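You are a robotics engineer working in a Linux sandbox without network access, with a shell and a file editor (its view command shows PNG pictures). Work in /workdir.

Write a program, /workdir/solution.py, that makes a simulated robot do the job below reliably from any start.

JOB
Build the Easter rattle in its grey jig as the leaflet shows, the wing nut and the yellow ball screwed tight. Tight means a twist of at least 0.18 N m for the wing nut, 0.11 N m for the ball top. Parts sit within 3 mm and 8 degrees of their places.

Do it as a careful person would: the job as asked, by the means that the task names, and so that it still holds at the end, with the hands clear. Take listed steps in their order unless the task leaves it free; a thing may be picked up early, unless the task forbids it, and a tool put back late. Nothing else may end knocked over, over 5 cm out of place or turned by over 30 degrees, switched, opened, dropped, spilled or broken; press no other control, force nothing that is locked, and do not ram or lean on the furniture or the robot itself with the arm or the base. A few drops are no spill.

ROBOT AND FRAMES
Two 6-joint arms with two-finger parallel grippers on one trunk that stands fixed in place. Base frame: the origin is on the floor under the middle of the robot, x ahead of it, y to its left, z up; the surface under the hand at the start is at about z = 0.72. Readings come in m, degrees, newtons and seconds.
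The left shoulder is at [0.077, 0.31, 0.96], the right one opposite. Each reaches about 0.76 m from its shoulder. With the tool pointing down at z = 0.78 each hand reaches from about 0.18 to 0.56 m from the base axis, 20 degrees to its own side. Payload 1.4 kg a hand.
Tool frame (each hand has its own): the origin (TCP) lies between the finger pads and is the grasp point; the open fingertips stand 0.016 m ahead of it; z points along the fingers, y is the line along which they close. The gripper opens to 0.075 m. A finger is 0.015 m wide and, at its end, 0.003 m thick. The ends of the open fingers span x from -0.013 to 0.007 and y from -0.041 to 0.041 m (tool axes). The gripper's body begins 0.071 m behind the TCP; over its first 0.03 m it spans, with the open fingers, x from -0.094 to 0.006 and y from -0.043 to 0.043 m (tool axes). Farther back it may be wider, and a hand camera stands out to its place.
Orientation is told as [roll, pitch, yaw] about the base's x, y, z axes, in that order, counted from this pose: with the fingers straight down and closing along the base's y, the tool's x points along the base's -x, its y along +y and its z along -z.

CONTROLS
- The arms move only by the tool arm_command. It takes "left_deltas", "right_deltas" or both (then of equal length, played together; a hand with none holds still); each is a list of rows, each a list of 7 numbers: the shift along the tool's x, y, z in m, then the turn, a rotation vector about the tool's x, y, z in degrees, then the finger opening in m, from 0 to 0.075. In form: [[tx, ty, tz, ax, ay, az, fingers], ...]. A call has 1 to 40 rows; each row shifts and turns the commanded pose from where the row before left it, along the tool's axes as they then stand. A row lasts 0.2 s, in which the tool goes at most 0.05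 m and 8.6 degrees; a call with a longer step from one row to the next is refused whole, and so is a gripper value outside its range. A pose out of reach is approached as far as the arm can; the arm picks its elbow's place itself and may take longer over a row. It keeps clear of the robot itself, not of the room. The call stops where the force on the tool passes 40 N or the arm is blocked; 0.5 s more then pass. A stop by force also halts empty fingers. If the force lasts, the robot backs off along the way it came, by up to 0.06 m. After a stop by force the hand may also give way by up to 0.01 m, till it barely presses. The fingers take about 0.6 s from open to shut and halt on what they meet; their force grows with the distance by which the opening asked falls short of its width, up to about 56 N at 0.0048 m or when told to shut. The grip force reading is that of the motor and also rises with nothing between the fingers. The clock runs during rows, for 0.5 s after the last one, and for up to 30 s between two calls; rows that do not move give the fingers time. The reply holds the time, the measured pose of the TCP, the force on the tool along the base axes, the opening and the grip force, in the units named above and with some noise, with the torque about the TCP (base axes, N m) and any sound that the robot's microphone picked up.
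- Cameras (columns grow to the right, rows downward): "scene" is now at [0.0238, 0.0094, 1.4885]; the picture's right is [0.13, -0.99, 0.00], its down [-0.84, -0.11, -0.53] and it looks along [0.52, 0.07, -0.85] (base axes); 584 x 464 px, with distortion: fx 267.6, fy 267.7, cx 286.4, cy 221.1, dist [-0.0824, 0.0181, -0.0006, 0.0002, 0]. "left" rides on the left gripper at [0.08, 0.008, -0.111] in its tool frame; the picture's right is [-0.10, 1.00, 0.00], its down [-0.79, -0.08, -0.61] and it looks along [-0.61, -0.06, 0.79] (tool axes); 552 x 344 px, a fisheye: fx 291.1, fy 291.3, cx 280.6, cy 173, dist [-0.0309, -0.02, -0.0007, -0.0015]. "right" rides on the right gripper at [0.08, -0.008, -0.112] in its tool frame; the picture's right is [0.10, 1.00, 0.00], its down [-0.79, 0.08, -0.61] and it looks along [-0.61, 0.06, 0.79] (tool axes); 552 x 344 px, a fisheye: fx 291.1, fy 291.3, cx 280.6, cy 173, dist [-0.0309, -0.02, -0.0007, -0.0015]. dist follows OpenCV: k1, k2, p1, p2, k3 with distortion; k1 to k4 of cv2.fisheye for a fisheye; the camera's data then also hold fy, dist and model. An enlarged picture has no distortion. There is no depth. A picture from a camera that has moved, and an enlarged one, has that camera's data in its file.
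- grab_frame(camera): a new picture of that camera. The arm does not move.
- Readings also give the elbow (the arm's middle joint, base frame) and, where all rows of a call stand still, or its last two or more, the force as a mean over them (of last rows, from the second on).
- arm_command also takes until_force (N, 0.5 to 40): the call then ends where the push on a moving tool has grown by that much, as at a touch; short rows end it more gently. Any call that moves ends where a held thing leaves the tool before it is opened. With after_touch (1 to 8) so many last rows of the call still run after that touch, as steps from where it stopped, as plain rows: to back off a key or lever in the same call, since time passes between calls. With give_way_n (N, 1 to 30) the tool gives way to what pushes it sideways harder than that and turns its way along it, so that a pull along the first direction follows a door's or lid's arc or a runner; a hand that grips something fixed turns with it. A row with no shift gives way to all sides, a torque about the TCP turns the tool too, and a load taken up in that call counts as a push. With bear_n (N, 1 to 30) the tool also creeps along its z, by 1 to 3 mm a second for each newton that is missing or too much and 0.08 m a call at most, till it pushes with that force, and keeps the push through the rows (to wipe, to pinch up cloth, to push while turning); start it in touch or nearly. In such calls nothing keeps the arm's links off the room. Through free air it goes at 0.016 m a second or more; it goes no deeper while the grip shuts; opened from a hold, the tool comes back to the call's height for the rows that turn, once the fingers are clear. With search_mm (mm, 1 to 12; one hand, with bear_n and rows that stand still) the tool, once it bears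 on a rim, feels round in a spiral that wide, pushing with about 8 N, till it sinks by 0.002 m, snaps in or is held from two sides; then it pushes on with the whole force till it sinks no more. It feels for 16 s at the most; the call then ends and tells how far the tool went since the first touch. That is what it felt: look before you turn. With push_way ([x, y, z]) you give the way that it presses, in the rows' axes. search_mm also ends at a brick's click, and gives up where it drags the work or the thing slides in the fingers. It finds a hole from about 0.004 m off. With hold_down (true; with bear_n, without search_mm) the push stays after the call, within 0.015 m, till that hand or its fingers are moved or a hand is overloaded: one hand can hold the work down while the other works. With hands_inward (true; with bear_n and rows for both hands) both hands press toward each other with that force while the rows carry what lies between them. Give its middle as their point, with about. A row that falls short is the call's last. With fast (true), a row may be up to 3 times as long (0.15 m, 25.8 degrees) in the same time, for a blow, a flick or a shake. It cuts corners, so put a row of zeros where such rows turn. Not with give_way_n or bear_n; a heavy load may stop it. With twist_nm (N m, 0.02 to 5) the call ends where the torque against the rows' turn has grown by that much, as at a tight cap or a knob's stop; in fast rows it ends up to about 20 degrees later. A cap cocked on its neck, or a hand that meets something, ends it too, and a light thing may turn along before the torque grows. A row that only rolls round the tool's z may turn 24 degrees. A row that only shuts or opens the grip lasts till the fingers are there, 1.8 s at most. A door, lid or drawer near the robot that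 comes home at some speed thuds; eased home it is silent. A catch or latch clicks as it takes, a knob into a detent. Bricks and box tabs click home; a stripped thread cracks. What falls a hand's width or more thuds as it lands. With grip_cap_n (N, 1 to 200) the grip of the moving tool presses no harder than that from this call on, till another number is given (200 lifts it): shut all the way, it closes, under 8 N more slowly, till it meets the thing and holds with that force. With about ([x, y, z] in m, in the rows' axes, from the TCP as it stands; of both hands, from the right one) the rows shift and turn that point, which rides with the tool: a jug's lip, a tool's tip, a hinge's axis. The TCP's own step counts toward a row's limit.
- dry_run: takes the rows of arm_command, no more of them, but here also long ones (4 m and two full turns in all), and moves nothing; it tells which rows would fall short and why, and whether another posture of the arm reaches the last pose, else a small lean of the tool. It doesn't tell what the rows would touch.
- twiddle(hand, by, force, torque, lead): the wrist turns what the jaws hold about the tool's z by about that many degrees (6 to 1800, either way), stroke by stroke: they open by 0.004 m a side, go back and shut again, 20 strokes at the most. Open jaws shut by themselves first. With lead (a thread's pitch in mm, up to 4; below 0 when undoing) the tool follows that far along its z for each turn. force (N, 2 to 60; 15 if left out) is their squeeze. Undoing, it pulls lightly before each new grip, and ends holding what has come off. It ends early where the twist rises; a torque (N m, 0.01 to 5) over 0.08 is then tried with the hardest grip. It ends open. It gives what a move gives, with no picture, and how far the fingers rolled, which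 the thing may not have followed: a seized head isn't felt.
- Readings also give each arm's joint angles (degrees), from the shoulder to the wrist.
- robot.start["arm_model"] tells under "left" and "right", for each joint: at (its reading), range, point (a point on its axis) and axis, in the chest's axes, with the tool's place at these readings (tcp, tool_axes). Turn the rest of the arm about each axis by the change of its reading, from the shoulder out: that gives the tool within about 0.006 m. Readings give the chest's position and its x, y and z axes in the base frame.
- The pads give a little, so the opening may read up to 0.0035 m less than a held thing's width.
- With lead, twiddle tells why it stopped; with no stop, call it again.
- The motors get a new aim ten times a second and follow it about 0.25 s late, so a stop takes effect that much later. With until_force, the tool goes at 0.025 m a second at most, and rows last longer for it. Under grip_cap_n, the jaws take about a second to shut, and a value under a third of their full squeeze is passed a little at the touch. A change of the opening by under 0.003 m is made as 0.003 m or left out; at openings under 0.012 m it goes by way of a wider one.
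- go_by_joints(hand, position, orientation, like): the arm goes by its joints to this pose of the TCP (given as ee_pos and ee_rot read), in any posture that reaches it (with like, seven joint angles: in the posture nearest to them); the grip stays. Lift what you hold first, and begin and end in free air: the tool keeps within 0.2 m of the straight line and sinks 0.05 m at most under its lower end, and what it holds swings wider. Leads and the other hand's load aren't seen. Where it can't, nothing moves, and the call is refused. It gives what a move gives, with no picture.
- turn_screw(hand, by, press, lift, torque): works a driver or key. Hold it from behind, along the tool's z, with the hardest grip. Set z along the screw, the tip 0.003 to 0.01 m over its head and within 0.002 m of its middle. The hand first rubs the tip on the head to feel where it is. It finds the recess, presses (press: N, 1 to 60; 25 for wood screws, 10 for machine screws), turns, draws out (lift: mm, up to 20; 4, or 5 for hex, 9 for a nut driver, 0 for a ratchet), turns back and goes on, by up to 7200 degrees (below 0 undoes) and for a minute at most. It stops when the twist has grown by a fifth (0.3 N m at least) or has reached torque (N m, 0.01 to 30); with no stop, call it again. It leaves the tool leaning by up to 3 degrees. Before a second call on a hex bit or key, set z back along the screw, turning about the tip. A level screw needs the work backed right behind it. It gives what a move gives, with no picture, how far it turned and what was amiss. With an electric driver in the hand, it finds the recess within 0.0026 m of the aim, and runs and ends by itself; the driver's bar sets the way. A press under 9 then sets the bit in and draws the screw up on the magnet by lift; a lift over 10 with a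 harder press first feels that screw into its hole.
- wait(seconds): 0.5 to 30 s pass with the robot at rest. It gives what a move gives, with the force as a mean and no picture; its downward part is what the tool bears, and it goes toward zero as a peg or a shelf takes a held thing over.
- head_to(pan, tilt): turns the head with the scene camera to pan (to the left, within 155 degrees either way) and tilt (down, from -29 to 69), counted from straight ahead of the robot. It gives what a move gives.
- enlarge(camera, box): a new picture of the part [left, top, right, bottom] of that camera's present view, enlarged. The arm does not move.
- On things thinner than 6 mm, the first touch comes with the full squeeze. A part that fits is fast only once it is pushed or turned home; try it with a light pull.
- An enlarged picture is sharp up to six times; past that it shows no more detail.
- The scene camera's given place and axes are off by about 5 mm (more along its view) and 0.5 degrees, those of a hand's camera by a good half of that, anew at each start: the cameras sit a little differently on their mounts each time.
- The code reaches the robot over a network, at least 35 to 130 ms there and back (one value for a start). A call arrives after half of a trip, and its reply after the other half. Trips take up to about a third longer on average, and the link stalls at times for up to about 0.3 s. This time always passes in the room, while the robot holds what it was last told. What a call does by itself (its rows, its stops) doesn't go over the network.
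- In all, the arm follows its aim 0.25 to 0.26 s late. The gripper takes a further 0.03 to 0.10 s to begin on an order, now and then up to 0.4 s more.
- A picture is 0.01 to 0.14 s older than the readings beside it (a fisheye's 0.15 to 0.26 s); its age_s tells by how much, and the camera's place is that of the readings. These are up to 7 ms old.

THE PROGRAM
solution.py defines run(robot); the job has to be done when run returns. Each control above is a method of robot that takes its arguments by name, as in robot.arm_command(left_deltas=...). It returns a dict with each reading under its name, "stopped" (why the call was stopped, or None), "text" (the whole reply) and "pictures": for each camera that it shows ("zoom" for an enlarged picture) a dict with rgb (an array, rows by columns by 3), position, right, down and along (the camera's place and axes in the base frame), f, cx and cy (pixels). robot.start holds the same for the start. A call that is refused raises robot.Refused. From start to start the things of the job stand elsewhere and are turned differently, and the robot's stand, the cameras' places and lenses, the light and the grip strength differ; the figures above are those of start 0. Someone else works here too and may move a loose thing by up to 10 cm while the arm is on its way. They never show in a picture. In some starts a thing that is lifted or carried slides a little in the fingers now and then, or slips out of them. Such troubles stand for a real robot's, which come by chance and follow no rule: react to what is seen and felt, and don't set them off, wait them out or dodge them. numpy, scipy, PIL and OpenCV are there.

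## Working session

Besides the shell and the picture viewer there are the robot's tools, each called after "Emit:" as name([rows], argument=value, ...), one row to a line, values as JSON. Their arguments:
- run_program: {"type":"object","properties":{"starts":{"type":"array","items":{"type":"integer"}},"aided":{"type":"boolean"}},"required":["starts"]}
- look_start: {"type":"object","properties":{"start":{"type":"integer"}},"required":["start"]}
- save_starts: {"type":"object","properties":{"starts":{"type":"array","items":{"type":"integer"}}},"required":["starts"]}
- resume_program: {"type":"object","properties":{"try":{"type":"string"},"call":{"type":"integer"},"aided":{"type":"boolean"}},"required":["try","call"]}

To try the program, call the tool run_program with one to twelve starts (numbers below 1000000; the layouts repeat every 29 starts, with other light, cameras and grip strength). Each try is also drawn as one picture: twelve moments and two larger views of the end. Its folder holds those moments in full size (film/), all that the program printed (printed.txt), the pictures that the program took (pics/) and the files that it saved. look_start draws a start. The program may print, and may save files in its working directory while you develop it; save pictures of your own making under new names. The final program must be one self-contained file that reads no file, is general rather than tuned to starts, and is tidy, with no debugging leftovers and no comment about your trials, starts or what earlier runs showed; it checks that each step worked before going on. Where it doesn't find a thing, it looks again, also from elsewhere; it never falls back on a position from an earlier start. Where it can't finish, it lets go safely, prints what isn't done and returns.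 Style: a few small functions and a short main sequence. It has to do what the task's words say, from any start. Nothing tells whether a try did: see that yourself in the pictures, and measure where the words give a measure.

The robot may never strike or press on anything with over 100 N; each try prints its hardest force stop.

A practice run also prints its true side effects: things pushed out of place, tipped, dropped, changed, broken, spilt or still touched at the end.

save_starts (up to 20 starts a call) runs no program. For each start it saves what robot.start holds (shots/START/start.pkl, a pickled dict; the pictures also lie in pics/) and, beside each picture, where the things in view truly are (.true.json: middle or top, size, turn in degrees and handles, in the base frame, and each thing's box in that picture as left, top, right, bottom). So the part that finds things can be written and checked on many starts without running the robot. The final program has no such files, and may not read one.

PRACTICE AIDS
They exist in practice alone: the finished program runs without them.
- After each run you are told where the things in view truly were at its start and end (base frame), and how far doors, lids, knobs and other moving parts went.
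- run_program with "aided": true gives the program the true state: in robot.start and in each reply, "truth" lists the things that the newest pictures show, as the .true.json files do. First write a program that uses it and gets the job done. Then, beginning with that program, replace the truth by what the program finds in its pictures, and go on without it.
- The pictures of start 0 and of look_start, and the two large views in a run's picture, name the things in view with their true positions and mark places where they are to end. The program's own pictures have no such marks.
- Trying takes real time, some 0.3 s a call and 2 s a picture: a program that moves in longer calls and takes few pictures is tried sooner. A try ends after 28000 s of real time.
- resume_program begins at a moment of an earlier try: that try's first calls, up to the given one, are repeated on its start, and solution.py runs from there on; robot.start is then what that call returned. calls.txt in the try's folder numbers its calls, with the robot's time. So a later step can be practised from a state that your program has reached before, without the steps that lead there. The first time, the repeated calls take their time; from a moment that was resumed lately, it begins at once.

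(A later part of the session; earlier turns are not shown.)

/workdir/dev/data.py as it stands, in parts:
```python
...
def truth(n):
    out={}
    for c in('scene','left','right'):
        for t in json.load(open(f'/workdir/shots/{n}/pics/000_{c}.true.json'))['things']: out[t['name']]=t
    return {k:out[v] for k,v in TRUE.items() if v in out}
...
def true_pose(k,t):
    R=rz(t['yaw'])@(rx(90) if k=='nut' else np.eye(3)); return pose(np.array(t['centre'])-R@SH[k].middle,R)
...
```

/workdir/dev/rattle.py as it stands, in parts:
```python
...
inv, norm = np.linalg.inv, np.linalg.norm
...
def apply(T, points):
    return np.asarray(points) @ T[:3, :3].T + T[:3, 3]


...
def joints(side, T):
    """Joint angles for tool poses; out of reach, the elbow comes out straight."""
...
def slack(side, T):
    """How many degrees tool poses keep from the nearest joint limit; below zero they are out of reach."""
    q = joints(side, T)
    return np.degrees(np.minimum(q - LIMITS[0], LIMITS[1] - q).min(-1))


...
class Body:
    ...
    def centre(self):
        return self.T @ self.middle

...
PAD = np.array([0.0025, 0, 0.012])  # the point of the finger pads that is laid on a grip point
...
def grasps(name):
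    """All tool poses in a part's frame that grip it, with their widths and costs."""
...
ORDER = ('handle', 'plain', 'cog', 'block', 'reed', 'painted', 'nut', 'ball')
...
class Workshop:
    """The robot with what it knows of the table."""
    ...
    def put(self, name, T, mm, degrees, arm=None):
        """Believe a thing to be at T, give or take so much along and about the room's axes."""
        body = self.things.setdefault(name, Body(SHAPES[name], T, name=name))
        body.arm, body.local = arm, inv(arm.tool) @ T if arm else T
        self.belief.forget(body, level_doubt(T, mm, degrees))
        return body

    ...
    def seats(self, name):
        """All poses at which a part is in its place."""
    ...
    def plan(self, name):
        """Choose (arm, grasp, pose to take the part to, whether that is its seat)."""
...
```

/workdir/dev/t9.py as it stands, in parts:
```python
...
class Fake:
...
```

```bash
cd /workdir; cat src/c_plan.py src/d_arm.py
```

```text
# ---------------------------------------------------------------- planning grasps

WORK_AREA = np.c_[oblong(-0.46, 0.58, -0.25, 0.2), np.zeros(4)]  # in the jig's frame
SAFE_HEIGHT = TABLE + 0.17
PAD = np.array([0.0025, 0, 0.012])  # the point of the finger pads that is laid on a grip point


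class Ground:
    """Height maps of what stands on the table, widened for each class of hand points."""
    CLEARANCES = ((2, 0.0008), (2, 0.003), (7, 0.005))  # sideways in mm, upward in m

    def __init__(self, frame, bodies, surroundings=True):
        self.back = pose([0.6, 0.5, 0]) @ inv(frame)
        height = np.zeros((1400, 900), np.float32)
        if surroundings:
            height[1160:, 300:] = 0.14
            height = np.maximum(height, np.float32(np.clip((np.arange(900) - 650) * 0.004, 0, 0.3)))
        for body in bodies:
            i, j, z = self.cells(self.back @ body.T, body.shape.cloud(0.0012))
            np.maximum.at(height, (i, j), np.float32(z))
        self.maps = np.array([cv2.dilate(height, np.ones((2 * r + 1, 2 * r + 1))) + lift for r, lift in self.CLEARANCES])

    @staticmethod
    def cells(T, points):
        x, y, z = np.moveaxis(np.float32(T[..., :3, :3]) @ np.float32(points.T) + np.float32(T[..., :3, 3:]), -2, 0)
        return np.int32(x * 1000).clip(0, 1399), np.int32(y * 1000).clip(0, 899), z

    def room(self, T, points, classes):
        """The least height to spare under points that ride with each of the poses T."""
        i, j, z = self.cells(self.back @ T, points)
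        return (z - self.maps[classes, i, j]).min(-1)

    def admits(self, tools, widths, extra):
        """Whether the hand is clear at each tool pose, with its jaws wider than the grip by extra (mm)."""
        clear = np.zeros(len(tools), bool)
        for width in np.unique(widths):
            for k in np.array_split(np.flatnonzero(widths == width), len(tools) // 500 + 1):
                clear[k] = self.room(tools[k], *hand_points(min(width + extra, 75))) > 0
        return clear


def grip_points(name):
    """Where to grip a part: (x, z, direction of closing, width, cost), in mm and degrees."""
    if name in ('plain', 'painted'):
        return [(x, z, 90, 40, abs(x - 80) / 40 + max(z - 4, 0) / 5) for x in range(20, 160, 15) for z in (4, 5.7, 7.2)]
    if name == 'handle':
        return [(0, z, a, w, c) for z, w, c in ((36, 22, 1), (50, 22, 0), (58, 22, 0.2), (92, 10, 1.5)) for a in (0, 90)]
    if name == 'cog':
        return [(0, z, a, 44, z / 20) for z in (10, 15, 19) for a in np.arange(22.5, 180, 45)]
    if name == 'block':
        return [(x, z, 90, 40, abs(x - 150) / 20 + z / 20) for x in (138, 150, 162) for z in (12, 18)]
    if name == 'reed':
        return [(x, z, 90, 3, abs(x) / 30 + z / 20) for x in (-30, -15, 0, 15) for z in (12, 17)]
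    if name == 'nut':
        return [(0, 12, 0, 32, 0), (0, 8, 90, 13, 1)]
    return [(0, 11, a, 30, 0) for a in range(0, 180, 15)]


@functools.lru_cache(None)
def grasps(name):
    """All tool poses in a part's frame that grip it, with their widths and costs."""
    tools, widths, costs = [], [], []
    for x, z, closing, width, cost in grip_points(name):
        R = np.concatenate([rz(closing + flip) @ ry(np.arange(0, 360, 5)) for flip in (-90, 90)])
        tools.append(pose(np.array([x, 0, z]) / 1000 - R @ PAD, R))
        widths += [width] * len(R)
        costs += [cost] * len(R)
    return np.concatenate(tools), np.array(widths), np.array(costs, float)


def strain(side, tools):
    """A cost for tool poses that lean far or come near a joint limit; infinite out of reach."""
    spare = slack(side, tools)
    lean = np.degrees(np.arccos(-tools[..., 2, 2].clip(-1, 1)))
    backward = np.degrees(np.arcsin(tools[..., 2, 0].clip(0, 1)))
    cost = ((lean - 15) / 30) ** 2 + backward / 20 + np.maximum(15 - spare, 0) / 8
    return np.where((spare > 0) & (lean < 80), cost, np.inf)


def grasp_costs(side, name, poses, ground, among=None):
    """The cost of each grasp for holding a part at all these poses; the first is where the jaws work."""
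    tools, widths, _ = grasps(name)
    cost = np.full(len(tools), np.inf)
    k = np.flatnonzero((poses[0] @ tools)[:, 2, 2] < -0.17) if among is None else among
    cost[k] = np.max([strain(side, T @ tools[k]) for T in poses], axis=0)
    for T, extra in [(poses[0], 12), (poses[0], 1), *[(T, 12) for T in poses[2:]]]:
        k = np.flatnonzero(np.isfinite(cost))
        cost[k[~ground.admits(T @ tools[k], widths[k], extra)]] = np.inf
    return cost


@functools.lru_cache(None)
def clear_of_itself(name):
    """Which grasps keep the hand off the rest of the part."""
    tools, widths, _ = grasps(name)
    cloud = SHAPES[name].cloud(0.002)
    clear = np.ones(len(tools), bool)
    for k, (T, width) in enumerate(zip(inv(tools), widths)):
        x, y, z = apply(T, cloud).T * 1000
        in_palm = (z < -55) & (x < 13) & (x > -102) & (abs(y) < 50)
        in_finger = (abs(y) > width / 2 + 1.5) & (z < 17) & (x < 8) & (x > z - 23)
        at_camera = norm([x - 87, y, z + 120], axis=0) < 30
        clear[k] = not (in_palm | in_finger | at_camera).any()
    return clear


def stopovers(name, jig):
    """Poses on the table in front of the jig at which a part can be set down to be gripped anew."""
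    shape = SHAPES[name]
    leans = [rx(a) for a in (0, 10, -10, 20, -20)] if name == 'nut' else [np.eye(3)]
    poses = []
    for lean, yaw in itertools.product(leans, rz(np.arange(0, 360, 15))):
        T = resting(shape, yaw @ lean, np.zeros(2), 0)
        front = apply(T, shape.corners)[:, 1].min()
        poses += [jig @ pose([x, y, 0]) @ T for x in np.arange(-0.24, 0.45, 0.04) for y in (-0.18, -0.14, -0.1)
                  if y + front > -0.22]
    return np.array(poses)


def best_stopover(name, jig, ground, fetch, deliver):
    """The cheapest (side, grasp, pose) for setting a part down between a grasp of fetch and one of deliver."""
    tools, widths, _ = grasps(name)
    spots, shape = stopovers(name, jig), SHAPES[name]
    footprint = thin(shape.cloud(0.002), 0.005)
    raised = up(0.0065) @ spots
    spots = spots[np.all([ground.room(pose(d) @ raised, footprint, 2) > 0
                          for d in ([.01, .01, 0], [-.01, .01, 0], [.01, -.01, 0], [-.01, -.01, 0])], axis=0)]
    bare = Ground(jig, [], surroundings=False)

    def options(costs):
        """For each spot the best cost, side and grasp."""
        best = np.tile([np.inf, 0, 0], (len(spots), 1))
        for height in np.unique(spots[:, 2].round(4), axis=0):
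            rows = np.flatnonzero((spots[:, 2].round(4) == height).all(1))
            for side, cost in costs.items():
                k = np.flatnonzero(np.isfinite(cost))
                k = k[bare.admits(spots[rows[0]] @ tools[k], widths[k], 12)]
                k = k[np.argsort(cost[k] + RANDOM.random(len(k)))[:25]]
                if len(k):
                    at = spots[rows, None] @ tools[k]
                    total = cost[k] + np.maximum(strain(side, at), strain(side, up(0.04) @ at))
                    found = np.c_[total.min(1), np.full(len(rows), side), k[total.argmin(1)]]
                    best[rows] = np.where(found[:, :1] < best[rows, :1], found, best[rows])
        return best

    first, second = options(fetch), options(deliver)
    total = first[:, 0] + np.minimum(second[:, 0], 50 + 10 * RANDOM.random(len(spots))) + 20 * (1 - spots[:, 2, 2])
    for n in np.argsort(total)[:np.isfinite(total).sum()]:
        k = np.int32([first[n, 2], second[n, 2]] if np.isfinite(second[n, 0]) else [first[n, 2]])
        if ground.admits(spots[n] @ tools[k], widths[k], 14).all():
            return total[n], int(first[n, 1]), k[0], spots[n]
    return np.inf, 0, 0, None


# ---------------------------------------------------------------- the arms

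def tool_reading(reply, name):
    return pose(reply[name + '_ee_pos'], Rotation.from_euler('xyz', reply[name + '_ee_rot'], True).as_matrix() @ DOWN)


def camera_pose(picture):
    return pose(picture['position'], rot(rotvec(np.c_[picture['right'], picture['down'], picture['along']])))


def enlarged(robot, name, camera, points):
    """An enlarged picture of the part of a camera's view that holds these points."""
    lens, P = camera.lens, apply(inv(camera.T), points)
    off_axis = np.arctan2(norm(P[:, :2], axis=1), P[:, 2])[:, None]
    r = off_axis if lens['model'] == 'fisheye' else np.tan(off_axis.clip(0, 1))
    uv = lens['f'] * unit(P[:, :2]) * r * (1 + lens['dist'][0] * r ** 2 + lens['dist'][1] * r ** 4) + (lens['cx'], lens['cy'])
    size = np.array(lens['rgb'].shape[1::-1])
    lo = uv.min(0).clip(0, size - 60)
    hi = uv.max(0).clip(lo + 60, size)
    return robot.enlarge(camera=name, box=[int(v) for v in (*lo, *hi)])['pictures']['zoom']


def rows_along(aim, poses, opening, stride=0.04):
    """Rows, rounded as the robot rounds them, that lead from the aim through the poses; and the aim at their end."""
    rows = []
    for T in poses:
        d = twist(inv(aim) @ T)
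        count = max(int(np.ceil(max(norm(d[:3]) / stride, np.degrees(norm(d[3:])) / 8.2))), 1)
        for left in range(count, 0, -1):
            d = twist(inv(aim) @ T) / left
            shift, turn = d[:3].round(4), np.degrees(d[3:]).round(2)
            rows.append([*shift.tolist(), *turn.tolist(), opening])
            aim = aim @ pose(shift, rot(np.radians(turn)))
    return rows, aim


class Arm:
    """An arm: `aim` is the commanded pose, `read` the reading, and `tool` the believed true pose.

    Its errors are six joint offsets, six joints' give under gravity, and a shift and turn of its base.
    """

    def __init__(self, robot, name, belief):
        self.robot, self.name, self.side, self.belief = robot, name, SIDES[name], belief
        self.errors, self.held, self.opening = np.zeros(16), None, 0.075
        self.reply = robot.start
        self.aim = self.read = tool_reading(robot.start, name)
        self.mount = inv(self.read) @ camera_pose(robot.start['pictures'][name])
        self.camera = Body(None, self.mount, self)
        self.camera.lens = robot.start['pictures'][name]
        belief.forget(self.camera, doubt(3.5, 0.3))
        belief.forget(self, np.diag(np.r_[np.radians([1.5] * 6 + [0.01, 0.3, 0.4, 0.8, 0.8, 0.8]), [0.008] * 3, 0.01] ** 2))
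        self.correct(0)

    @property
    def width(self):
        return self.reply[self.name + '_width']

    @property
    def jaws(self):
        return Body(fingers(round(self.width * 1000, 1)), np.eye(4), self, 'fingers')

    @property
    def base(self):
        return pose(self.errors[12:15], rot([0, 0, self.errors[15]]))

    def loads(self, q):
        """The torque of the arm's weight on each joint."""
        T, points, axes = chain(self.side, q)
        places = [points[1], points[1:3].mean(0), points[2:4].mean(0), points[3], points[5], apply(T, [-0.03, 0, -0.1])]
        weights = np.outer([0, 1.4, 1.0, 0.4, 0.4, 0.8], [0, 0, -9.81])
        return np.array([np.cross(places[j:] - points[j], weights[j:]).sum(0) @ axes[j] for j in range(6)])

    def correct(self, d):
        self.errors = self.errors + d
        q = joints(self.side, self.read)
        self.load = self.loads(q)
        T, self.points, self.axes = chain(self.side, q + self.errors[:6] + self.errors[6:12] * self.load)
        self.tool = self.base @ T

    def motion(self):
        turns = np.c_[np.cross(self.points, self.axes), self.axes].T
        return np.c_[turns, turns * self.load, np.eye(6)[:, [0, 1, 2, 5]]]

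    def reading_at(self, T):
        """What the arm will read when its tool truly is at T."""
        q = joints(self.side, inv(self.base) @ T)
        q = q - self.errors[:6] - self.errors[6:12] * self.loads(q)
        q[2] = max(q[2], ELBOW_BEND + 0.08)
        return chain(self.side, q)[0]

    def note(self, read):
        """Take a new reading; the farther the arm went, the less its errors are known."""
        d = twist(inv(self.read) @ read)
        way = min(norm(d[:3]) / 0.15 + norm(d[3:]), 1.5)
        self.belief.loosen(self, np.diag(np.r_[np.radians([0.1] * 3 + [0.2] * 3), np.zeros(10)] ** 2) * (way + 0.03))
        self.read = read
        self.correct(0)

    def send(self, aims, stride=0.04, rest=0, **options):
        """Lead the aim through poses. Tells why the robot stopped early, if it did."""
        rows, self.aim = rows_along(self.aim, aims, self.opening, stride)
        rows += [[0] * 6 + [self.opening]] * rest
        for k in range(0, len(rows), 40):
            self.reply = self.robot.arm_command(**{self.name + '_deltas': rows[k:k + 40]}, **options)
            self.note(tool_reading(self.reply, self.name))
            if self.reply['stopped']:
                self.aim = self.read
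                return self.reply['stopped']

    def follow(self, poses, stride=0.04):
        stopped = self.send([self.reading_at(T) for T in poses], stride, rest=1)
        if stopped:
            raise Trouble(f'the {self.name} arm was stopped: {stopped}')

    def go(self, T, stride=0.02):
        """Go in a straight line."""
        d = twist(inv(self.tool) @ T)
        count = int(norm(d[:3]) / 0.02) + 1
        self.follow([self.tool @ untwist(d * k / count) for k in range(1, count + 1)], stride)

    def eased(self, T, gain=1.0):
        """The aim that takes up the way from the tool to T, but leads the arm by a few mm only."""
        lead = twist(inv(self.read) @ self.aim) + gain * twist(inv(self.read) @ self.reading_at(T))
        shift = self.read[:3, :3] @ lead[:3]
        shift = np.r_[shift[:2] * min(1, 0.004 / (norm(shift[:2]) + 1e-9)), shift[2].clip(-0.009, 0.009)]
        return pose(shift) @ self.read @ pose(R=rot(lead[3:] * min(1, 0.04 / (norm(lead[3:]) + 1e-9))))

    def settle(self, T, within=0.001):
        """Work off what the joints' friction has left of the way to T."""
        for _ in range(4):
            if norm((self.tool - T)[:3, 3]) < within:
                break
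            self.send([self.eased(T, 0.8)], rest=1)

    def set_jaws(self, opening):
        self.opening = float(np.clip(opening, 0, 0.075))
        self.send([], rest=1)

    def riders(self):
        """Points on the hand and on what it holds, in the tool's frame."""
        points = thin(hand_points(75)[0], 0.015)
        return np.r_[points, apply(self.held.local, thin(self.held.shape.cloud(0.002), 0.008))] if self.held else points

    def above(self, T, points):
        """T, raised toward the safe height as far as the arm reaches."""
        need = max(SAFE_HEIGHT - apply(T, points)[:, 2].min(), 0)
        raised = pose(np.outer(np.linspace(0, need, 12), [0, 0, 1])) @ T
        return raised[max(np.cumprod(slack(self.side, raised) > -3).sum() - 1, 0)]

    def travel(self, T, ground):
        """Rise, swing over everything on the table, and come down to T."""
        points = self.riders()
        start, end = self.above(self.tool, points), self.above(T, points)
        a, b = joints(self.side, start), joints(self.side, end)
        share = np.linspace(0, 1, int(np.degrees(abs(b - a).max()) / 6) + 3)
        for tuck in np.radians([0, 15, 30, 45]):
            path = []
            for q in a + np.outer(share, b - a) + np.outer(np.sin(np.pi * share), [0, -0.6, 1, -0.4, 0, 0]) * tuck:
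                while apply(chain(self.side, q)[0], points)[:, 2].min() < SAFE_HEIGHT - 0.001:
                    q[1] -= 0.02
                path.append(chain(self.side, q)[0])
            if ground.room(np.array(path), points, 2).min() > 0.01:
                break
        self.go(start)
        self.follow([*path[:1] * 2, *path, *path[-1:], end])
        self.go(T)

    def park(self, pan, ground):
        """Leave the work area and the head camera's view."""
        R = rz(55 * self.side + pan / 2)
        T = pose([0.06, 0.3 * self.side, 0.97] + 0.25 * R[:, 0], R @ DOWN)
        if norm((self.tool - T)[:3, 3]) > 0.04:
            self.travel(T, ground)

    def view(self, points):
        picture = enlarged(self.robot, self.name, self.camera, points)
        self.note(camera_pose(picture) @ inv(self.mount))
        return View([picture], self.camera)
```

```bash
cd /workdir; cat src/e_task.py; cat dev/t9.py dev/data.py dev/dbg.py dev/build.py dev/mont.py; ls dev
```

```text
# ---------------------------------------------------------------- the job

ORDER = ('handle', 'plain', 'cog', 'block', 'reed', 'painted', 'nut', 'ball')
SEATS = dict(  # what a part sits on, where (mm), from how high it is threaded on (mm), and its step of symmetry
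    handle=('jig', (0, 0, 7.8), 38, 90), plain=('handle', (0, 0, 72), 54, 360), cog=('handle', (0, 0, 80.5), 45, 90),
    block=('plain', (0, 0, 8), 47, 360), reed=('block', (82.5, 0, 0), 26, 180), painted=('block', (0, 0, 25), 22, 360),
    nut=('plain', (166, 0, 41), 14, 15), ball=('handle', (0, 0, 114.2), 12, 15))
TIGHT = dict(nut=0.18, ball=0.11)
IN_RACK = dict(handle=pose([-0.06, 0.02, 0.006]), reed=pose([0.035, 0.03, 0.021]))
LEVEL = [1, 1, 0]


def around(points, margin):
    """The corners of boxes round points."""
    return (np.reshape(points, (-1, 1, 3)) + margin * np.array(list(itertools.product((-1, 1), repeat=3)))).reshape(-1, 3)


class Workshop:
    """The robot with what it knows of the table."""

    def __init__(self, robot):
        self.robot, self.belief = robot, Belief()
        self.arms = {side: Arm(robot, name, self.belief) for name, side in SIDES.items()}
        self.head = Body(None, camera_pose(robot.start['pictures']['scene']))
        self.head.lens = robot.start['pictures']['scene']
        self.belief.forget(self.head, doubt((5, 5, 8), 0.5))
        self.pan = robot.start['head pan, tilt'][0]
        self.things, self.done = {}, []

    # ------------------------------------------------------------ knowing where things are

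    def put(self, name, T, mm, degrees, arm=None):
        """Believe a thing to be at T, give or take so much along and about the room's axes."""
        body = self.things.setdefault(name, Body(SHAPES[name], T, name=name))
        body.arm, body.local = arm, inv(arm.tool) @ T if arm else T
        self.belief.forget(body, level_doubt(T, mm, degrees))
        return body

    def ground(self, *without):
        frame = self.things['jig'].T if 'jig' in self.things else pose([0.6, 0, TABLE], rz(self.pan - 90))
        return Ground(frame, [b for b in self.things.values() if b.name not in without and not b.arm])

    def park(self):
        for arm in self.arms.values():
            arm.park(self.pan, self.ground())

    def head_view(self, area, columns, rows):
        """The head camera's view of a rectangle on the table, from several enlarged pictures."""
        steps = np.array([(area[3] - area[2]) / columns, (area[1] - area[2]) / rows])
        tiles = [area[2] + (oblong(0, 1, 0, 1) + at) @ steps for at in np.ndindex(columns, rows)]
        return View([enlarged(self.robot, 'scene', self.head, around(tile, 0.015)) for tile in tiles], self.head)

    def search(self, view, name, area):
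        """Look for a thing all over an area. Tells whether it was found."""
        self.things.pop(name, None)
        known = list(self.things.values())
        step, span = dict(jig=(5, 360), plain=(6, 360), painted=(6, 360), rack=(6, 180), rest=(8, 180),
                          cog=(11.25, 90), ball=(360, 360)).get(name, (15, 360))
        turns = rz(np.arange(0, span, step)) @ (FACING if name == 'nut' else np.eye(3))
        z = TABLE + dict(painted=0.014, plain=0.007).get(name, 0)
        S = doubt((10, 3, 6), (12, 4, 3)) if name == 'plain' else None
        best = (0, None)
        for colour, body in candidates(view, name, turns, z, coloured(view, name, area, known))[:6]:
            edges, d, _ = locate(view, body, level_doubt(body.T, (3, 3, 2), (1, 1, step / 2)) if S is None else S, known)
            best = max(best, (colour ** 0.5 * max(edges, 0) ** 2, body.moved(d).T), key=lambda b: b[0])
        self.score = best[0]
        if best[0] < 0.12:
            return False
        if name == 'plain':
            body = self.put(name, best[1], 4, 2)
        else:
            R = min(turns, key=lambda R: norm(R - best[1][:3, :3]))
            R = rot(rotvec(best[1][:3, :3] @ R.T) * [0, 0, 1]) @ R
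            middle = apply(best[1], SHAPES[name].middle)
            T = resting(SHAPES[name], R, middle, z)
            T = resting(SHAPES[name], R, view.on_level(view.pixels(middle), apply(T, SHAPES[name].middle)[2]), z)
            body = self.put(name, T, (6, 6, 0.2), (0.1, 0.1, 2))
        return self.belief.measure(view, body, known)

    def search_rack(self, view):
        """The handle and the reed stand in the rack, whichever way round that lies."""
        names = [n for n in IN_RACK if n not in self.things]
        S, known = doubt((1.5, 1.5, 1), 1), list(self.things.values())
        ways = [self.things['rack'].T @ pose(R=R) for R in rz([0, 180])]
        rack = max(ways, key=lambda T: sum(locate(view, Body(SHAPES[n], T @ IN_RACK[n]), S, known)[0] for n in names))
        for name in names:
            if not self.belief.measure(view, self.put(name, rack @ IN_RACK[name], (1.5, 1.5, 0.3), 0.7), known):
                del self.things[name]

    def survey(self):
        """Find the jig and everything that lies loose, with the arms out of the way."""
        self.park()
        if 'jig' not in self.things:
            area = apply(pose([0.55, 0, TABLE], rz(self.pan - 90)), np.c_[oblong(-0.35, 0.35, -0.2, 0.2), np.zeros(4)])
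            if not self.search(self.head_view(area, 2, 1), 'jig', area):
                raise Trouble('the jig was not found')
        area = apply(self.things['jig'].T, WORK_AREA)
        view = self.head_view(area, 4, 2)
        self.things = {n: b for n, b in self.things.items() if n in ('jig', *self.done)}
        self.belief.measure(view, self.things['jig'], self.things.values())
        for name in ('painted', 'block', 'ball', 'rack', 'plain', 'rest', 'cog', 'nut'):
            if name not in self.done and self.search(view, name, area) and name == 'rack':
                self.search_rack(view)
        return view

    def look(self, arm, points, names):
        """Measure things in an enlarged picture of the hand camera. Gives the names of those seen."""
        view = arm.view(points)
        bodies = {**self.things, 'fingers': arm.jaws}
        return [n for n in names if n in bodies and self.belief.measure(view, bodies[n], bodies.values())]

    def look_round(self, arm, name=None):
        """A wide look, to learn the arm's errors from the largest things in view."""
        names = sorted(self.things, key=lambda n: (n != 'jig', -SHAPES[n].size))
        return self.look(arm, apply(arm.camera.T, around([0, 0, 0.2], 0.08)), ['fingers', *names])

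    def seats(self, name):
        """All poses at which a part is in its place."""
        base, offset, _, step = SEATS[name]
        T = self.things[base].T @ pose(np.array(offset) / 1000)
        if name in ('plain', 'painted'):
            T[:2, 3] = apply(self.things['handle'].T, [0, 0, 0.09])[:2]
        along = self.things['jig'].T if name == 'plain' else T
        return pose(T[:3, 3], rz(np.degrees(np.arctan2(along[1, 0], along[0, 0])) + np.arange(0, 360, step)))

    # ------------------------------------------------------------ moving parts

    def plan(self, name):
        """Choose (arm, grasp, pose to take the part to, whether that is its seat)."""
        T, ground = self.things[name].T, self.ground(name)
        own = np.where(clear_of_itself(name), grasps(name)[2], np.inf)
        fetch = {s: own + grasp_costs(s, name, [T, up(0.04) @ T], ground) for s in self.arms}
        seats, entry = self.seats(name), up(SEATS[name][2] / 1000 + 0.006)
        turning = [pose(R=rz(a)) for a in (-45, -90)] if name in TIGHT else []
        at_seat = {s: np.array([grasp_costs(s, name, [G, entry @ G, *[G @ t for t in turning]], ground) for G in seats])
                   for s in self.arms}
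        cost, side = min(((fetch[s] + at_seat[s]).min(), s) for s in self.arms)
        if cost > 6:
            deliver = {s: own + at_seat[s].min(0) for s in self.arms}
            other, first, k, spot = best_stopover(name, self.things['jig'].T, ground, fetch, deliver)
            if other < cost:
                return self.arms[first], k, spot, False
        if not np.isfinite(cost):
            raise Trouble(f'no grasp reaches the {name}')
        seat, k = np.unravel_index((fetch[side] + at_seat[side]).argmin(), at_seat[side].shape)
        return self.arms[side], k, seats[seat], True

    def pick(self, arm, name, k):
        part, grasp, width = self.things[name], grasps(name)[0][k], grasps(name)[1][k] / 1000
        self.arms[-arm.side].park(self.pan, self.ground())
        arm.opening = min(width + 0.024, 0.075)
        arm.travel(arm.above(up(0.04) @ part.T @ grasp, np.array([[0, 0, -0.08]])), self.ground())
        self.look_round(arm)
        arm.opening = min(width + 0.012, 0.075)
        for height in (0.035, 0.015):
            arm.go(up(height) @ part.T @ grasp)
            self.belief.loosen(part, level_doubt(part.T, (1, 1, 0), (0, 0, 1)))
            if name not in self.look(arm, around(apply(part.T, part.shape.corners), 0.01), ['fingers', name]):
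                raise Trouble(f'the {name} is not where it was')
        arm.go(up(0.001) @ part.T @ grasp, 0.005)
        arm.settle(part.T @ grasp)
        arm.set_jaws(0)
        if not -0.005 < arm.width - width < 0.003:
            raise Trouble(f'the jaws missed the {name}')
        arm.held = self.put(name, part.T, 1.2, 1.5, arm)
        arm.go(up(0.035) @ arm.tool, 0.006)
        self.watch(arm)

    def watch(self, arm, *names):
        """Measure the held part, and these things beside it."""
        part = arm.held
        self.belief.loosen(part, doubt(0.2, 0.4))
        points = around(apply(part.T, part.shape.corners), 0.012)
        if part.name not in self.look(arm, points, [part.name, *names]):
            raise Trouble(f'the {part.name} does not show in the hand')

    def release(self, arm, mm, degrees):
        part, arm.held = arm.held, None
        self.put(part.name, part.T, mm, degrees)
        arm.set_jaws(max(arm.width + 0.013, 0.014))
        arm.go(up(0.03) @ arm.tool, 0.008)
import time,pickle,sys
from rattle import *
import rattle as r, data, dbg
from mont import mont
np.set_printoptions(precision=3,suppress=True,linewidth=200)
class Fake:
    def __init__(s,n): s.start=pickle.load(open(f'/workdir/shots/{n}/start.pkl','rb')); s.S=data.shots(n)
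def world(n):
    rb=Fake(n); w=Workshop(rb); w.park=lambda:None; w.head_view=lambda *a:View(rb.S[1:4],w.head); w.head.local=camera_pose(rb.S[1])
    w.scores={}; old=w.search
    def search(v,name,a): x=old(v,name,a); w.scores[name]=round(w.score,2); return x
    w.search=search; v=w.survey(); return w,v
if __name__=='__main__':
  ims=[];out={}
  for n in data.LAY:
    t0=time.time(); w,v=world(n); tr=data.truth(n); print(n,f'{time.time()-t0:.1f}s',' '.join(f'{k}:{x}' for k,x in w.scores.items()))
    ks=[k for k in tr if k in w.things]; E=np.array([w.things[k].centre[:3,3]-tr[k]['centre'] for k in ks])*1000; E-=np.median(E,0)*[1,1,0]
    print('   ',' '.join(f"{k}{e.round().astype(int)}y{(np.degrees(np.arctan2(*w.things[k].T[1::-1,0]))-tr[k]['yaw']+180)%360-180:.0f}" for k,e in zip(ks,E) if k=='plain' or abs(e).max()>2.5),'tilt',round(np.degrees(np.arccos(w.things['plain'].T[2,2]))) if 'plain' in w.things else None,tr['plain']['tilt'],'missing',set(SHAPES)-set(w.things))
    ims.append(dbg.draw(v,list(w.things.values()))); out[n]={k:b.T for k,b in w.things.items()}
  pickle.dump(out,open('/tmp/found2.pkl','wb')); mont(ims,'/tmp/a.png',2,0.55)
import json,pickle
from models import *
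LAY=(1,2,3,4,5,6,7,8,9,10,12,13)
SH={n:f() for n,f in ALL.items()}
def truth(n):
    out={}
    for c in('scene','left','right'):
        for t in json.load(open(f'/workdir/shots/{n}/pics/000_{c}.true.json'))['things']: out[t['name']]=t
    return {k:out[v] for k,v in TRUE.items() if v in out}
def shots(n): return pickle.load(open(f'/workdir/runs/006_start{n}/shots.pkl','rb'))
def true_pose(k,t):
    R=rz(t['yaw'])@(rx(90) if k=='nut' else np.eye(3)); return pose(np.array(t['centre'])-R@SH[k].middle,R)
def silhouette(view,body):
    m=np.zeros(view.rgb.shape[:2],np.uint8)
    for t in view.pixels(ap(body.T,body.shape.tris[body.shape.weights>0,:3])): cv2.fillConvexPoly(m,np.round(t).astype(np.int32),1)
    return m
def mosaic(pics):
    f=np.mean([p['f'] for p in pics])
    lo=np.min([-np.array([p['cx'],p['cy']])/p['f'] for p in pics],0)*f
    hi=np.max([(np.array(p['rgb'].shape[1::-1])-[p['cx'],p['cy']])/p['f'] for p in pics],0)*f
    size=tuple((hi-lo).astype(int)); rgb=np.zeros((size[1],size[0],3),np.uint8)
    for p in pics:
        k=f/p['f']; M=np.array([[k,0,-lo[0]-k*p['cx']],[0,k,-lo[1]-k*p['cy']]])
        cv2.warpAffine(p['rgb'],M,size,rgb,cv2.INTER_CUBIC,cv2.BORDER_TRANSPARENT)
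    return dict(pics[0],rgb=rgb,f=f,cx=-lo[0],cy=-lo[1])
import cv2,numpy as np
import rattle as r
def draw(view,bodies,others=()):
    img=view.rgb[...,::-1].copy()
    for body in bodies:
        X,uv,normal=r.outline(view,body,[b for b in [*bodies,*others] if b is not body],4)
        if not len(X): continue
        at,clear=r.edge_offsets(view,uv,normal,4)
        good=(np.minimum(2*clear,1)*np.exp(-(at/1.8)**2)).max(1)>0.4
        for p,g in zip(uv,good): cv2.circle(img,tuple(np.round(p*16).astype(int)),12,(255,255,0) if g else (255,0,255),-1,cv2.LINE_AA,4)
    return img
import glob
open('/workdir/dev/rattle.py','w').write(''.join(open(f).read() for f in sorted(glob.glob('/workdir/src/[a-z]_*.py'))))
import sys, cv2, numpy as np
def mont(files,out,cols=2,scale=1.0):
    ims=[cv2.imread(f) if isinstance(f,str) else f for f in files]
    if scale!=1: ims=[cv2.resize(i,None,fx=scale,fy=scale,interpolation=cv2.INTER_AREA if scale<1 else cv2.INTER_CUBIC) for i in ims]
    h=max(i.shape[0] for i in ims); w=max(i.shape[1] for i in ims)
    rows=(len(ims)+cols-1)//cols
    M=np.zeros((rows*h,cols*w,3),np.uint8)
    for k,i in enumerate(ims):
        M[k//cols*h:k//cols*h+i.shape[0],k%cols*w:k%cols*w+i.shape[1]]=i
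    cv2.imwrite(out,M)
if __name__=='__main__':
    mont(sys.argv[4:],sys.argv[1],int(sys.argv[2]),float(sys.argv[3]))
__pycache__
ba.py
build.py
data.py
dbg.py
det.py
ex.py
kin.py
models.py
mont.py
rattle.py
showlog.py
showshots.py
t1.py
t2.py
t3.py
t4.py
t5.py
t6.py
t7.py
t8.py
t9.py
vis.py
```

```bash
cd /workdir; ls runs start0 start0/pics shots/1 shots/1/pics; cat start0/pics/000_scene.true.json 2>/dev/null | head -50; cat solution.py | head -60; cat runs/009*/printed.txt | tail -30
```

```text
runs:
001_start0
003_start0
004_start0
005_start0
006_start1
006_start10
006_start12
006_start13
006_start2
006_start3
006_start4
006_start5
006_start6
006_start7
006_start8
006_start9
007_start0
008_start0
009_start0

shots/1:
pics
start.pkl

shots/1/pics:
000_left.json
000_left.png
000_left.true.json
000_right.json
000_right.png
000_right.true.json
000_scene.json
000_scene.png
000_scene.true.json

start0:
pics

start0/pics:
000_left.json
000_left.png
000_right.json
000_right.png
000_scene.json
000_scene.png
import sys
sys.path.insert(0,'/workdir/dev')
from ex import *
def run(robot):
    e=Ex(robot); log=[]
    h='left'
    T0=pose([0.50,0.15,0.90],rz(-60)@ry(-25)@DOWN)
    def go(T,tag,n=1,still=0,**k):
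        rows=[]
        for row in rows_between(e.cmd[h],T,0.075,nmin=n):
            row=[*np.round(row[:3],4).tolist(),*np.round(row[3:6],2).tolist(),0.075]; rows.append(row); e.cmd[h]=e.cmd[h]@pose(row[:3],rot(np.radians(row[3:6])))
        r=robot.arm_command(left_deltas=rows+[[0,0,0,0,0,0,.075]]*still,**k)
        log.append((tag,e.cmd[h],{k:v for k,v in r.items() if k!='pictures'})); return r
    def wait(s):
        r=robot.wait(seconds=s); log.append(('wait',e.cmd[h],{k:v for k,v in r.items() if k!='pictures'}))
    r=go(T0,'go'); wait(1); q=ik(h,e.cmd[h])
    for j in(3,4):
        for s in [1]*8+[-1]*12+[1]*4:
            q[j]+=s*0.1; go(chain(h,q)[0],f'J{j+1}',1,2)
    for i in range(10):
        r=robot.arm_command(left_deltas=[[0,0,0,0.004,0,0,.075]]*40); log.append(('r.004',e.cmd[h],r))
        if i==3: break
    for i in range(2):
        r=robot.arm_command(left_deltas=[[0,0,0,0,0,0.04,.075]]*40); log.append(('rz.04',e.cmd[h],r))
    for i in range(2):
        r=robot.arm_command(left_deltas=[[0,0.00004,0,0,0,0,.075]]*40); log.append(('y.04',e.cmd[h],r))
    pickle.dump(log,open('log.pkl','wb'))
```

View /workdir/start0/pics/000_scene.png

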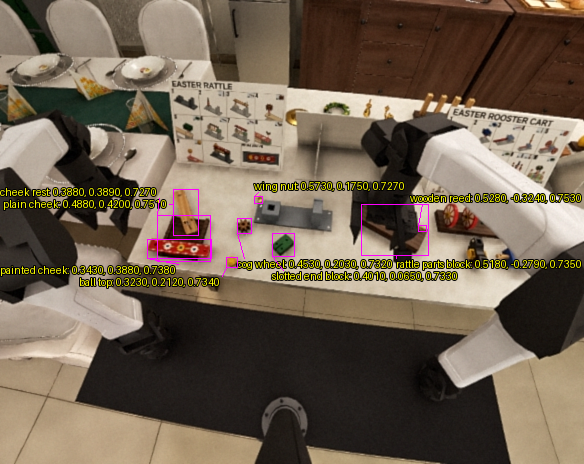

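```bash
cd /workdir/dev; cat > t10.py <<'EOF'
import time,pickle,sys
from rattle import *
import rattle as r, data
from t9 import Fake
np.set_printoptions(precision=3,suppress=True,linewidth=200)
F=pickle.load(open('/tmp/found2.pkl','rb'))
def world(n):
    rb=Fake(n); w=Workshop(rb)
    for k,T in F[n].items(): w.put(k,T,1,1)
    tr=data.truth(n)
    if 'nut' not in w.things: w.put('nut',data.true_pose('nut',tr['nut']),1,1)
    b=w.things['plain']; b.local[:3,3]+=np.array(tr['plain']['centre'])-b.centre[:3,3]
    return w
def desc(side,T):
    q=np.degrees(joints(side,T)); return f"lean {np.degrees(np.arccos(-T[2,2])):.0f} xz {T[2,0]:.2f} slack {slack(side,T):.0f}"
if __name__=='__main__':
  for n in (map(int,sys.argv[1:]) if len(sys.argv)>1 else data.LAY):
    w=world(n); print('layout',n,w.things['jig'].T[:2,3])
    for name in ORDER:
        for hop in range(4):
            t0=time.time()
            try: arm,k,T,seat=w.plan(name)
            except Trouble as e: print('  ',name,'TROUBLE',e); w.put(name,w.seats(name)[0],1,1); break
            G=grasps(name)[0][k]; P=w.things[name].T
            print(f'   {name:8s}{arm.name:6s}',(apply(G,PAD)*1000).round(0),'| pick',desc(arm.side,P@G),'| put',desc(arm.side,T@G),'SEAT' if seat else (inv(w.things['jig'].T)@T)[:3,3],f'{time.time()-t0:.1f}s')
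            w.put(name,T,1,1)
            if seat: break
        w.done.append(name)
EOF
python build.py; ls /tmp/found2.pkl || python t9.py; python t10.py 1 2 3
```

```text
/tmp/found2.pkl
layout 1 [0.514 0.225]
   handle  left   [ 0.  0. 50.] | pick lean 30 xz -0.50 slack 22 | put lean 30 xz -0.50 slack 26 SEAT 0.8s
   plain TROUBLE no grasp reaches the plain
   cog     left   [ 0.  0. 10.] | pick lean 15 xz -0.26 slack 23 | put lean 15 xz -0.26 slack 39 SEAT 0.2s
   block   left   [150.   0.  12.] | pick lean 25 xz -0.42 slack 54 | put lean 25 xz -0.42 slack 26 SEAT 0.1s
   reed    left   [ 0.  0. 17.] | pick lean 50 xz -0.77 slack 17 | put lean 50 xz -0.77 slack 32 SEAT 0.1s
   painted left   [80.  0.  4.] | pick lean 5 xz -0.09 slack 52 | put lean 5 xz -0.09 slack 6 SEAT 0.5s
   nut     left   [ 0.  0. 12.] | pick lean 20 xz 0.34 slack 21 | put lean 70 xz -0.94 slack 17 SEAT 0.1s
   ball    left   [ 0.  0. 11.] | pick lean 40 xz -0.64 slack 18 | put lean 40 xz -0.64 slack 52 SEAT 0.3s
layout 2 [0.517 0.078]
   handle  left   [ 0.  0. 50.] | pick lean 30 xz -0.50 slack 24 | put lean 30 xz -0.50 slack 38 SEAT 0.1s
   plain   left   [80.  0.  4.] | pick lean 30 xz -0.51 slack 53 | put lean 35 xz -0.57 slack 30 SEAT 0.0s
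   cog     left   [ 0.  0. 10.] | pick lean 15 xz -0.26 slack 47 | put lean 15 xz -0.26 slack 29 SEAT 0.1s
   block   right  [150.   0.  12.] | pick lean 30 xz -0.50 slack 27 | put lean 30 xz -0.50 slack 27 SEAT 0.0s
   reed    right  [ 0.  0. 17.] | pick lean 30 xz -0.50 slack 16 | put lean 30 xz -0.50 slack 18 SEAT 0.0s
   painted left   [65.  0.  4.] | pick lean 30 xz -0.50 slack 37 | put lean 30 xz -0.50 slack 22 SEAT 0.1s
   nut     left   [ 0.  0. 12.] | pick lean 35 xz -0.57 slack 6 | put lean 35 xz 0.57 slack 30 [ 0.003 -0.181  0.002] 1.7s
   nut     right  [ 0.  0. 12.] | pick lean 5 xz -0.09 slack 32 | put lean 25 xz -0.42 slack 41 SEAT 0.1s
   ball TROUBLE no grasp reaches the ball
layout 3 [0.576 0.165]
   handle  left   [ 0.  0. 50.] | pick lean 40 xz -0.64 slack 16 | put lean 40 xz -0.64 slack 65 SEAT 0.0s
   plain TROUBLE no grasp reaches the plain
   cog     left   [ 0.  0. 10.] | pick lean 20 xz -0.34 slack 39 | put lean 20 xz -0.34 slack 27 SEAT 0.0s
   block   right  [150.   0.  12.] | pick lean 20 xz -0.34 slack 22 | put lean 20 xz -0.34 slack 32 [0.306 0.006 0.   ] 0.4s
   block   right  [150.   0.  12.] | pick lean 55 xz -0.82 slack 19 | put lean 55 xz -0.82 slack 14 SEAT 0.0s
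   reed    right  [ 0.  0. 17.] | pick lean 15 xz -0.26 slack 40 | put lean 15 xz -0.26 slack 57 [ 0.2  -0.18  0.  ] 0.4s
   reed    left   [ 0.  0. 12.] | pick lean 50 xz -0.77 slack 25 | put lean 50 xz -0.77 slack 18 SEAT 0.0s
   painted left   [80.  0.  6.] | pick lean 5 xz -0.09 slack 34 | put lean 5 xz -0.09 slack 13 [-0.12 -0.1  -0.  ] 0.2s
   painted left   [80.  0.  7.] | pick lean 50 xz -0.77 slack 19 | put lean 50 xz -0.77 slack 14 SEAT 0.1s
   nut     left   [ 0.  0. 12.] | pick lean 45 xz -0.71 slack 29 | put lean 25 xz 0.42 slack 37 [ 0.083 -0.181  0.002] 2.4s
   nut     right  [ 0.  0. 12.] | pick lean 25 xz -0.42 slack 54 | put lean 45 xz -0.71 slack 25 SEAT 0.1s
   ball    left   [ 0.  0. 11.] | pick lean 25 xz -0.42 slack 63 | put lean 25 xz -0.42 slack 23 SEAT 0.2s
```

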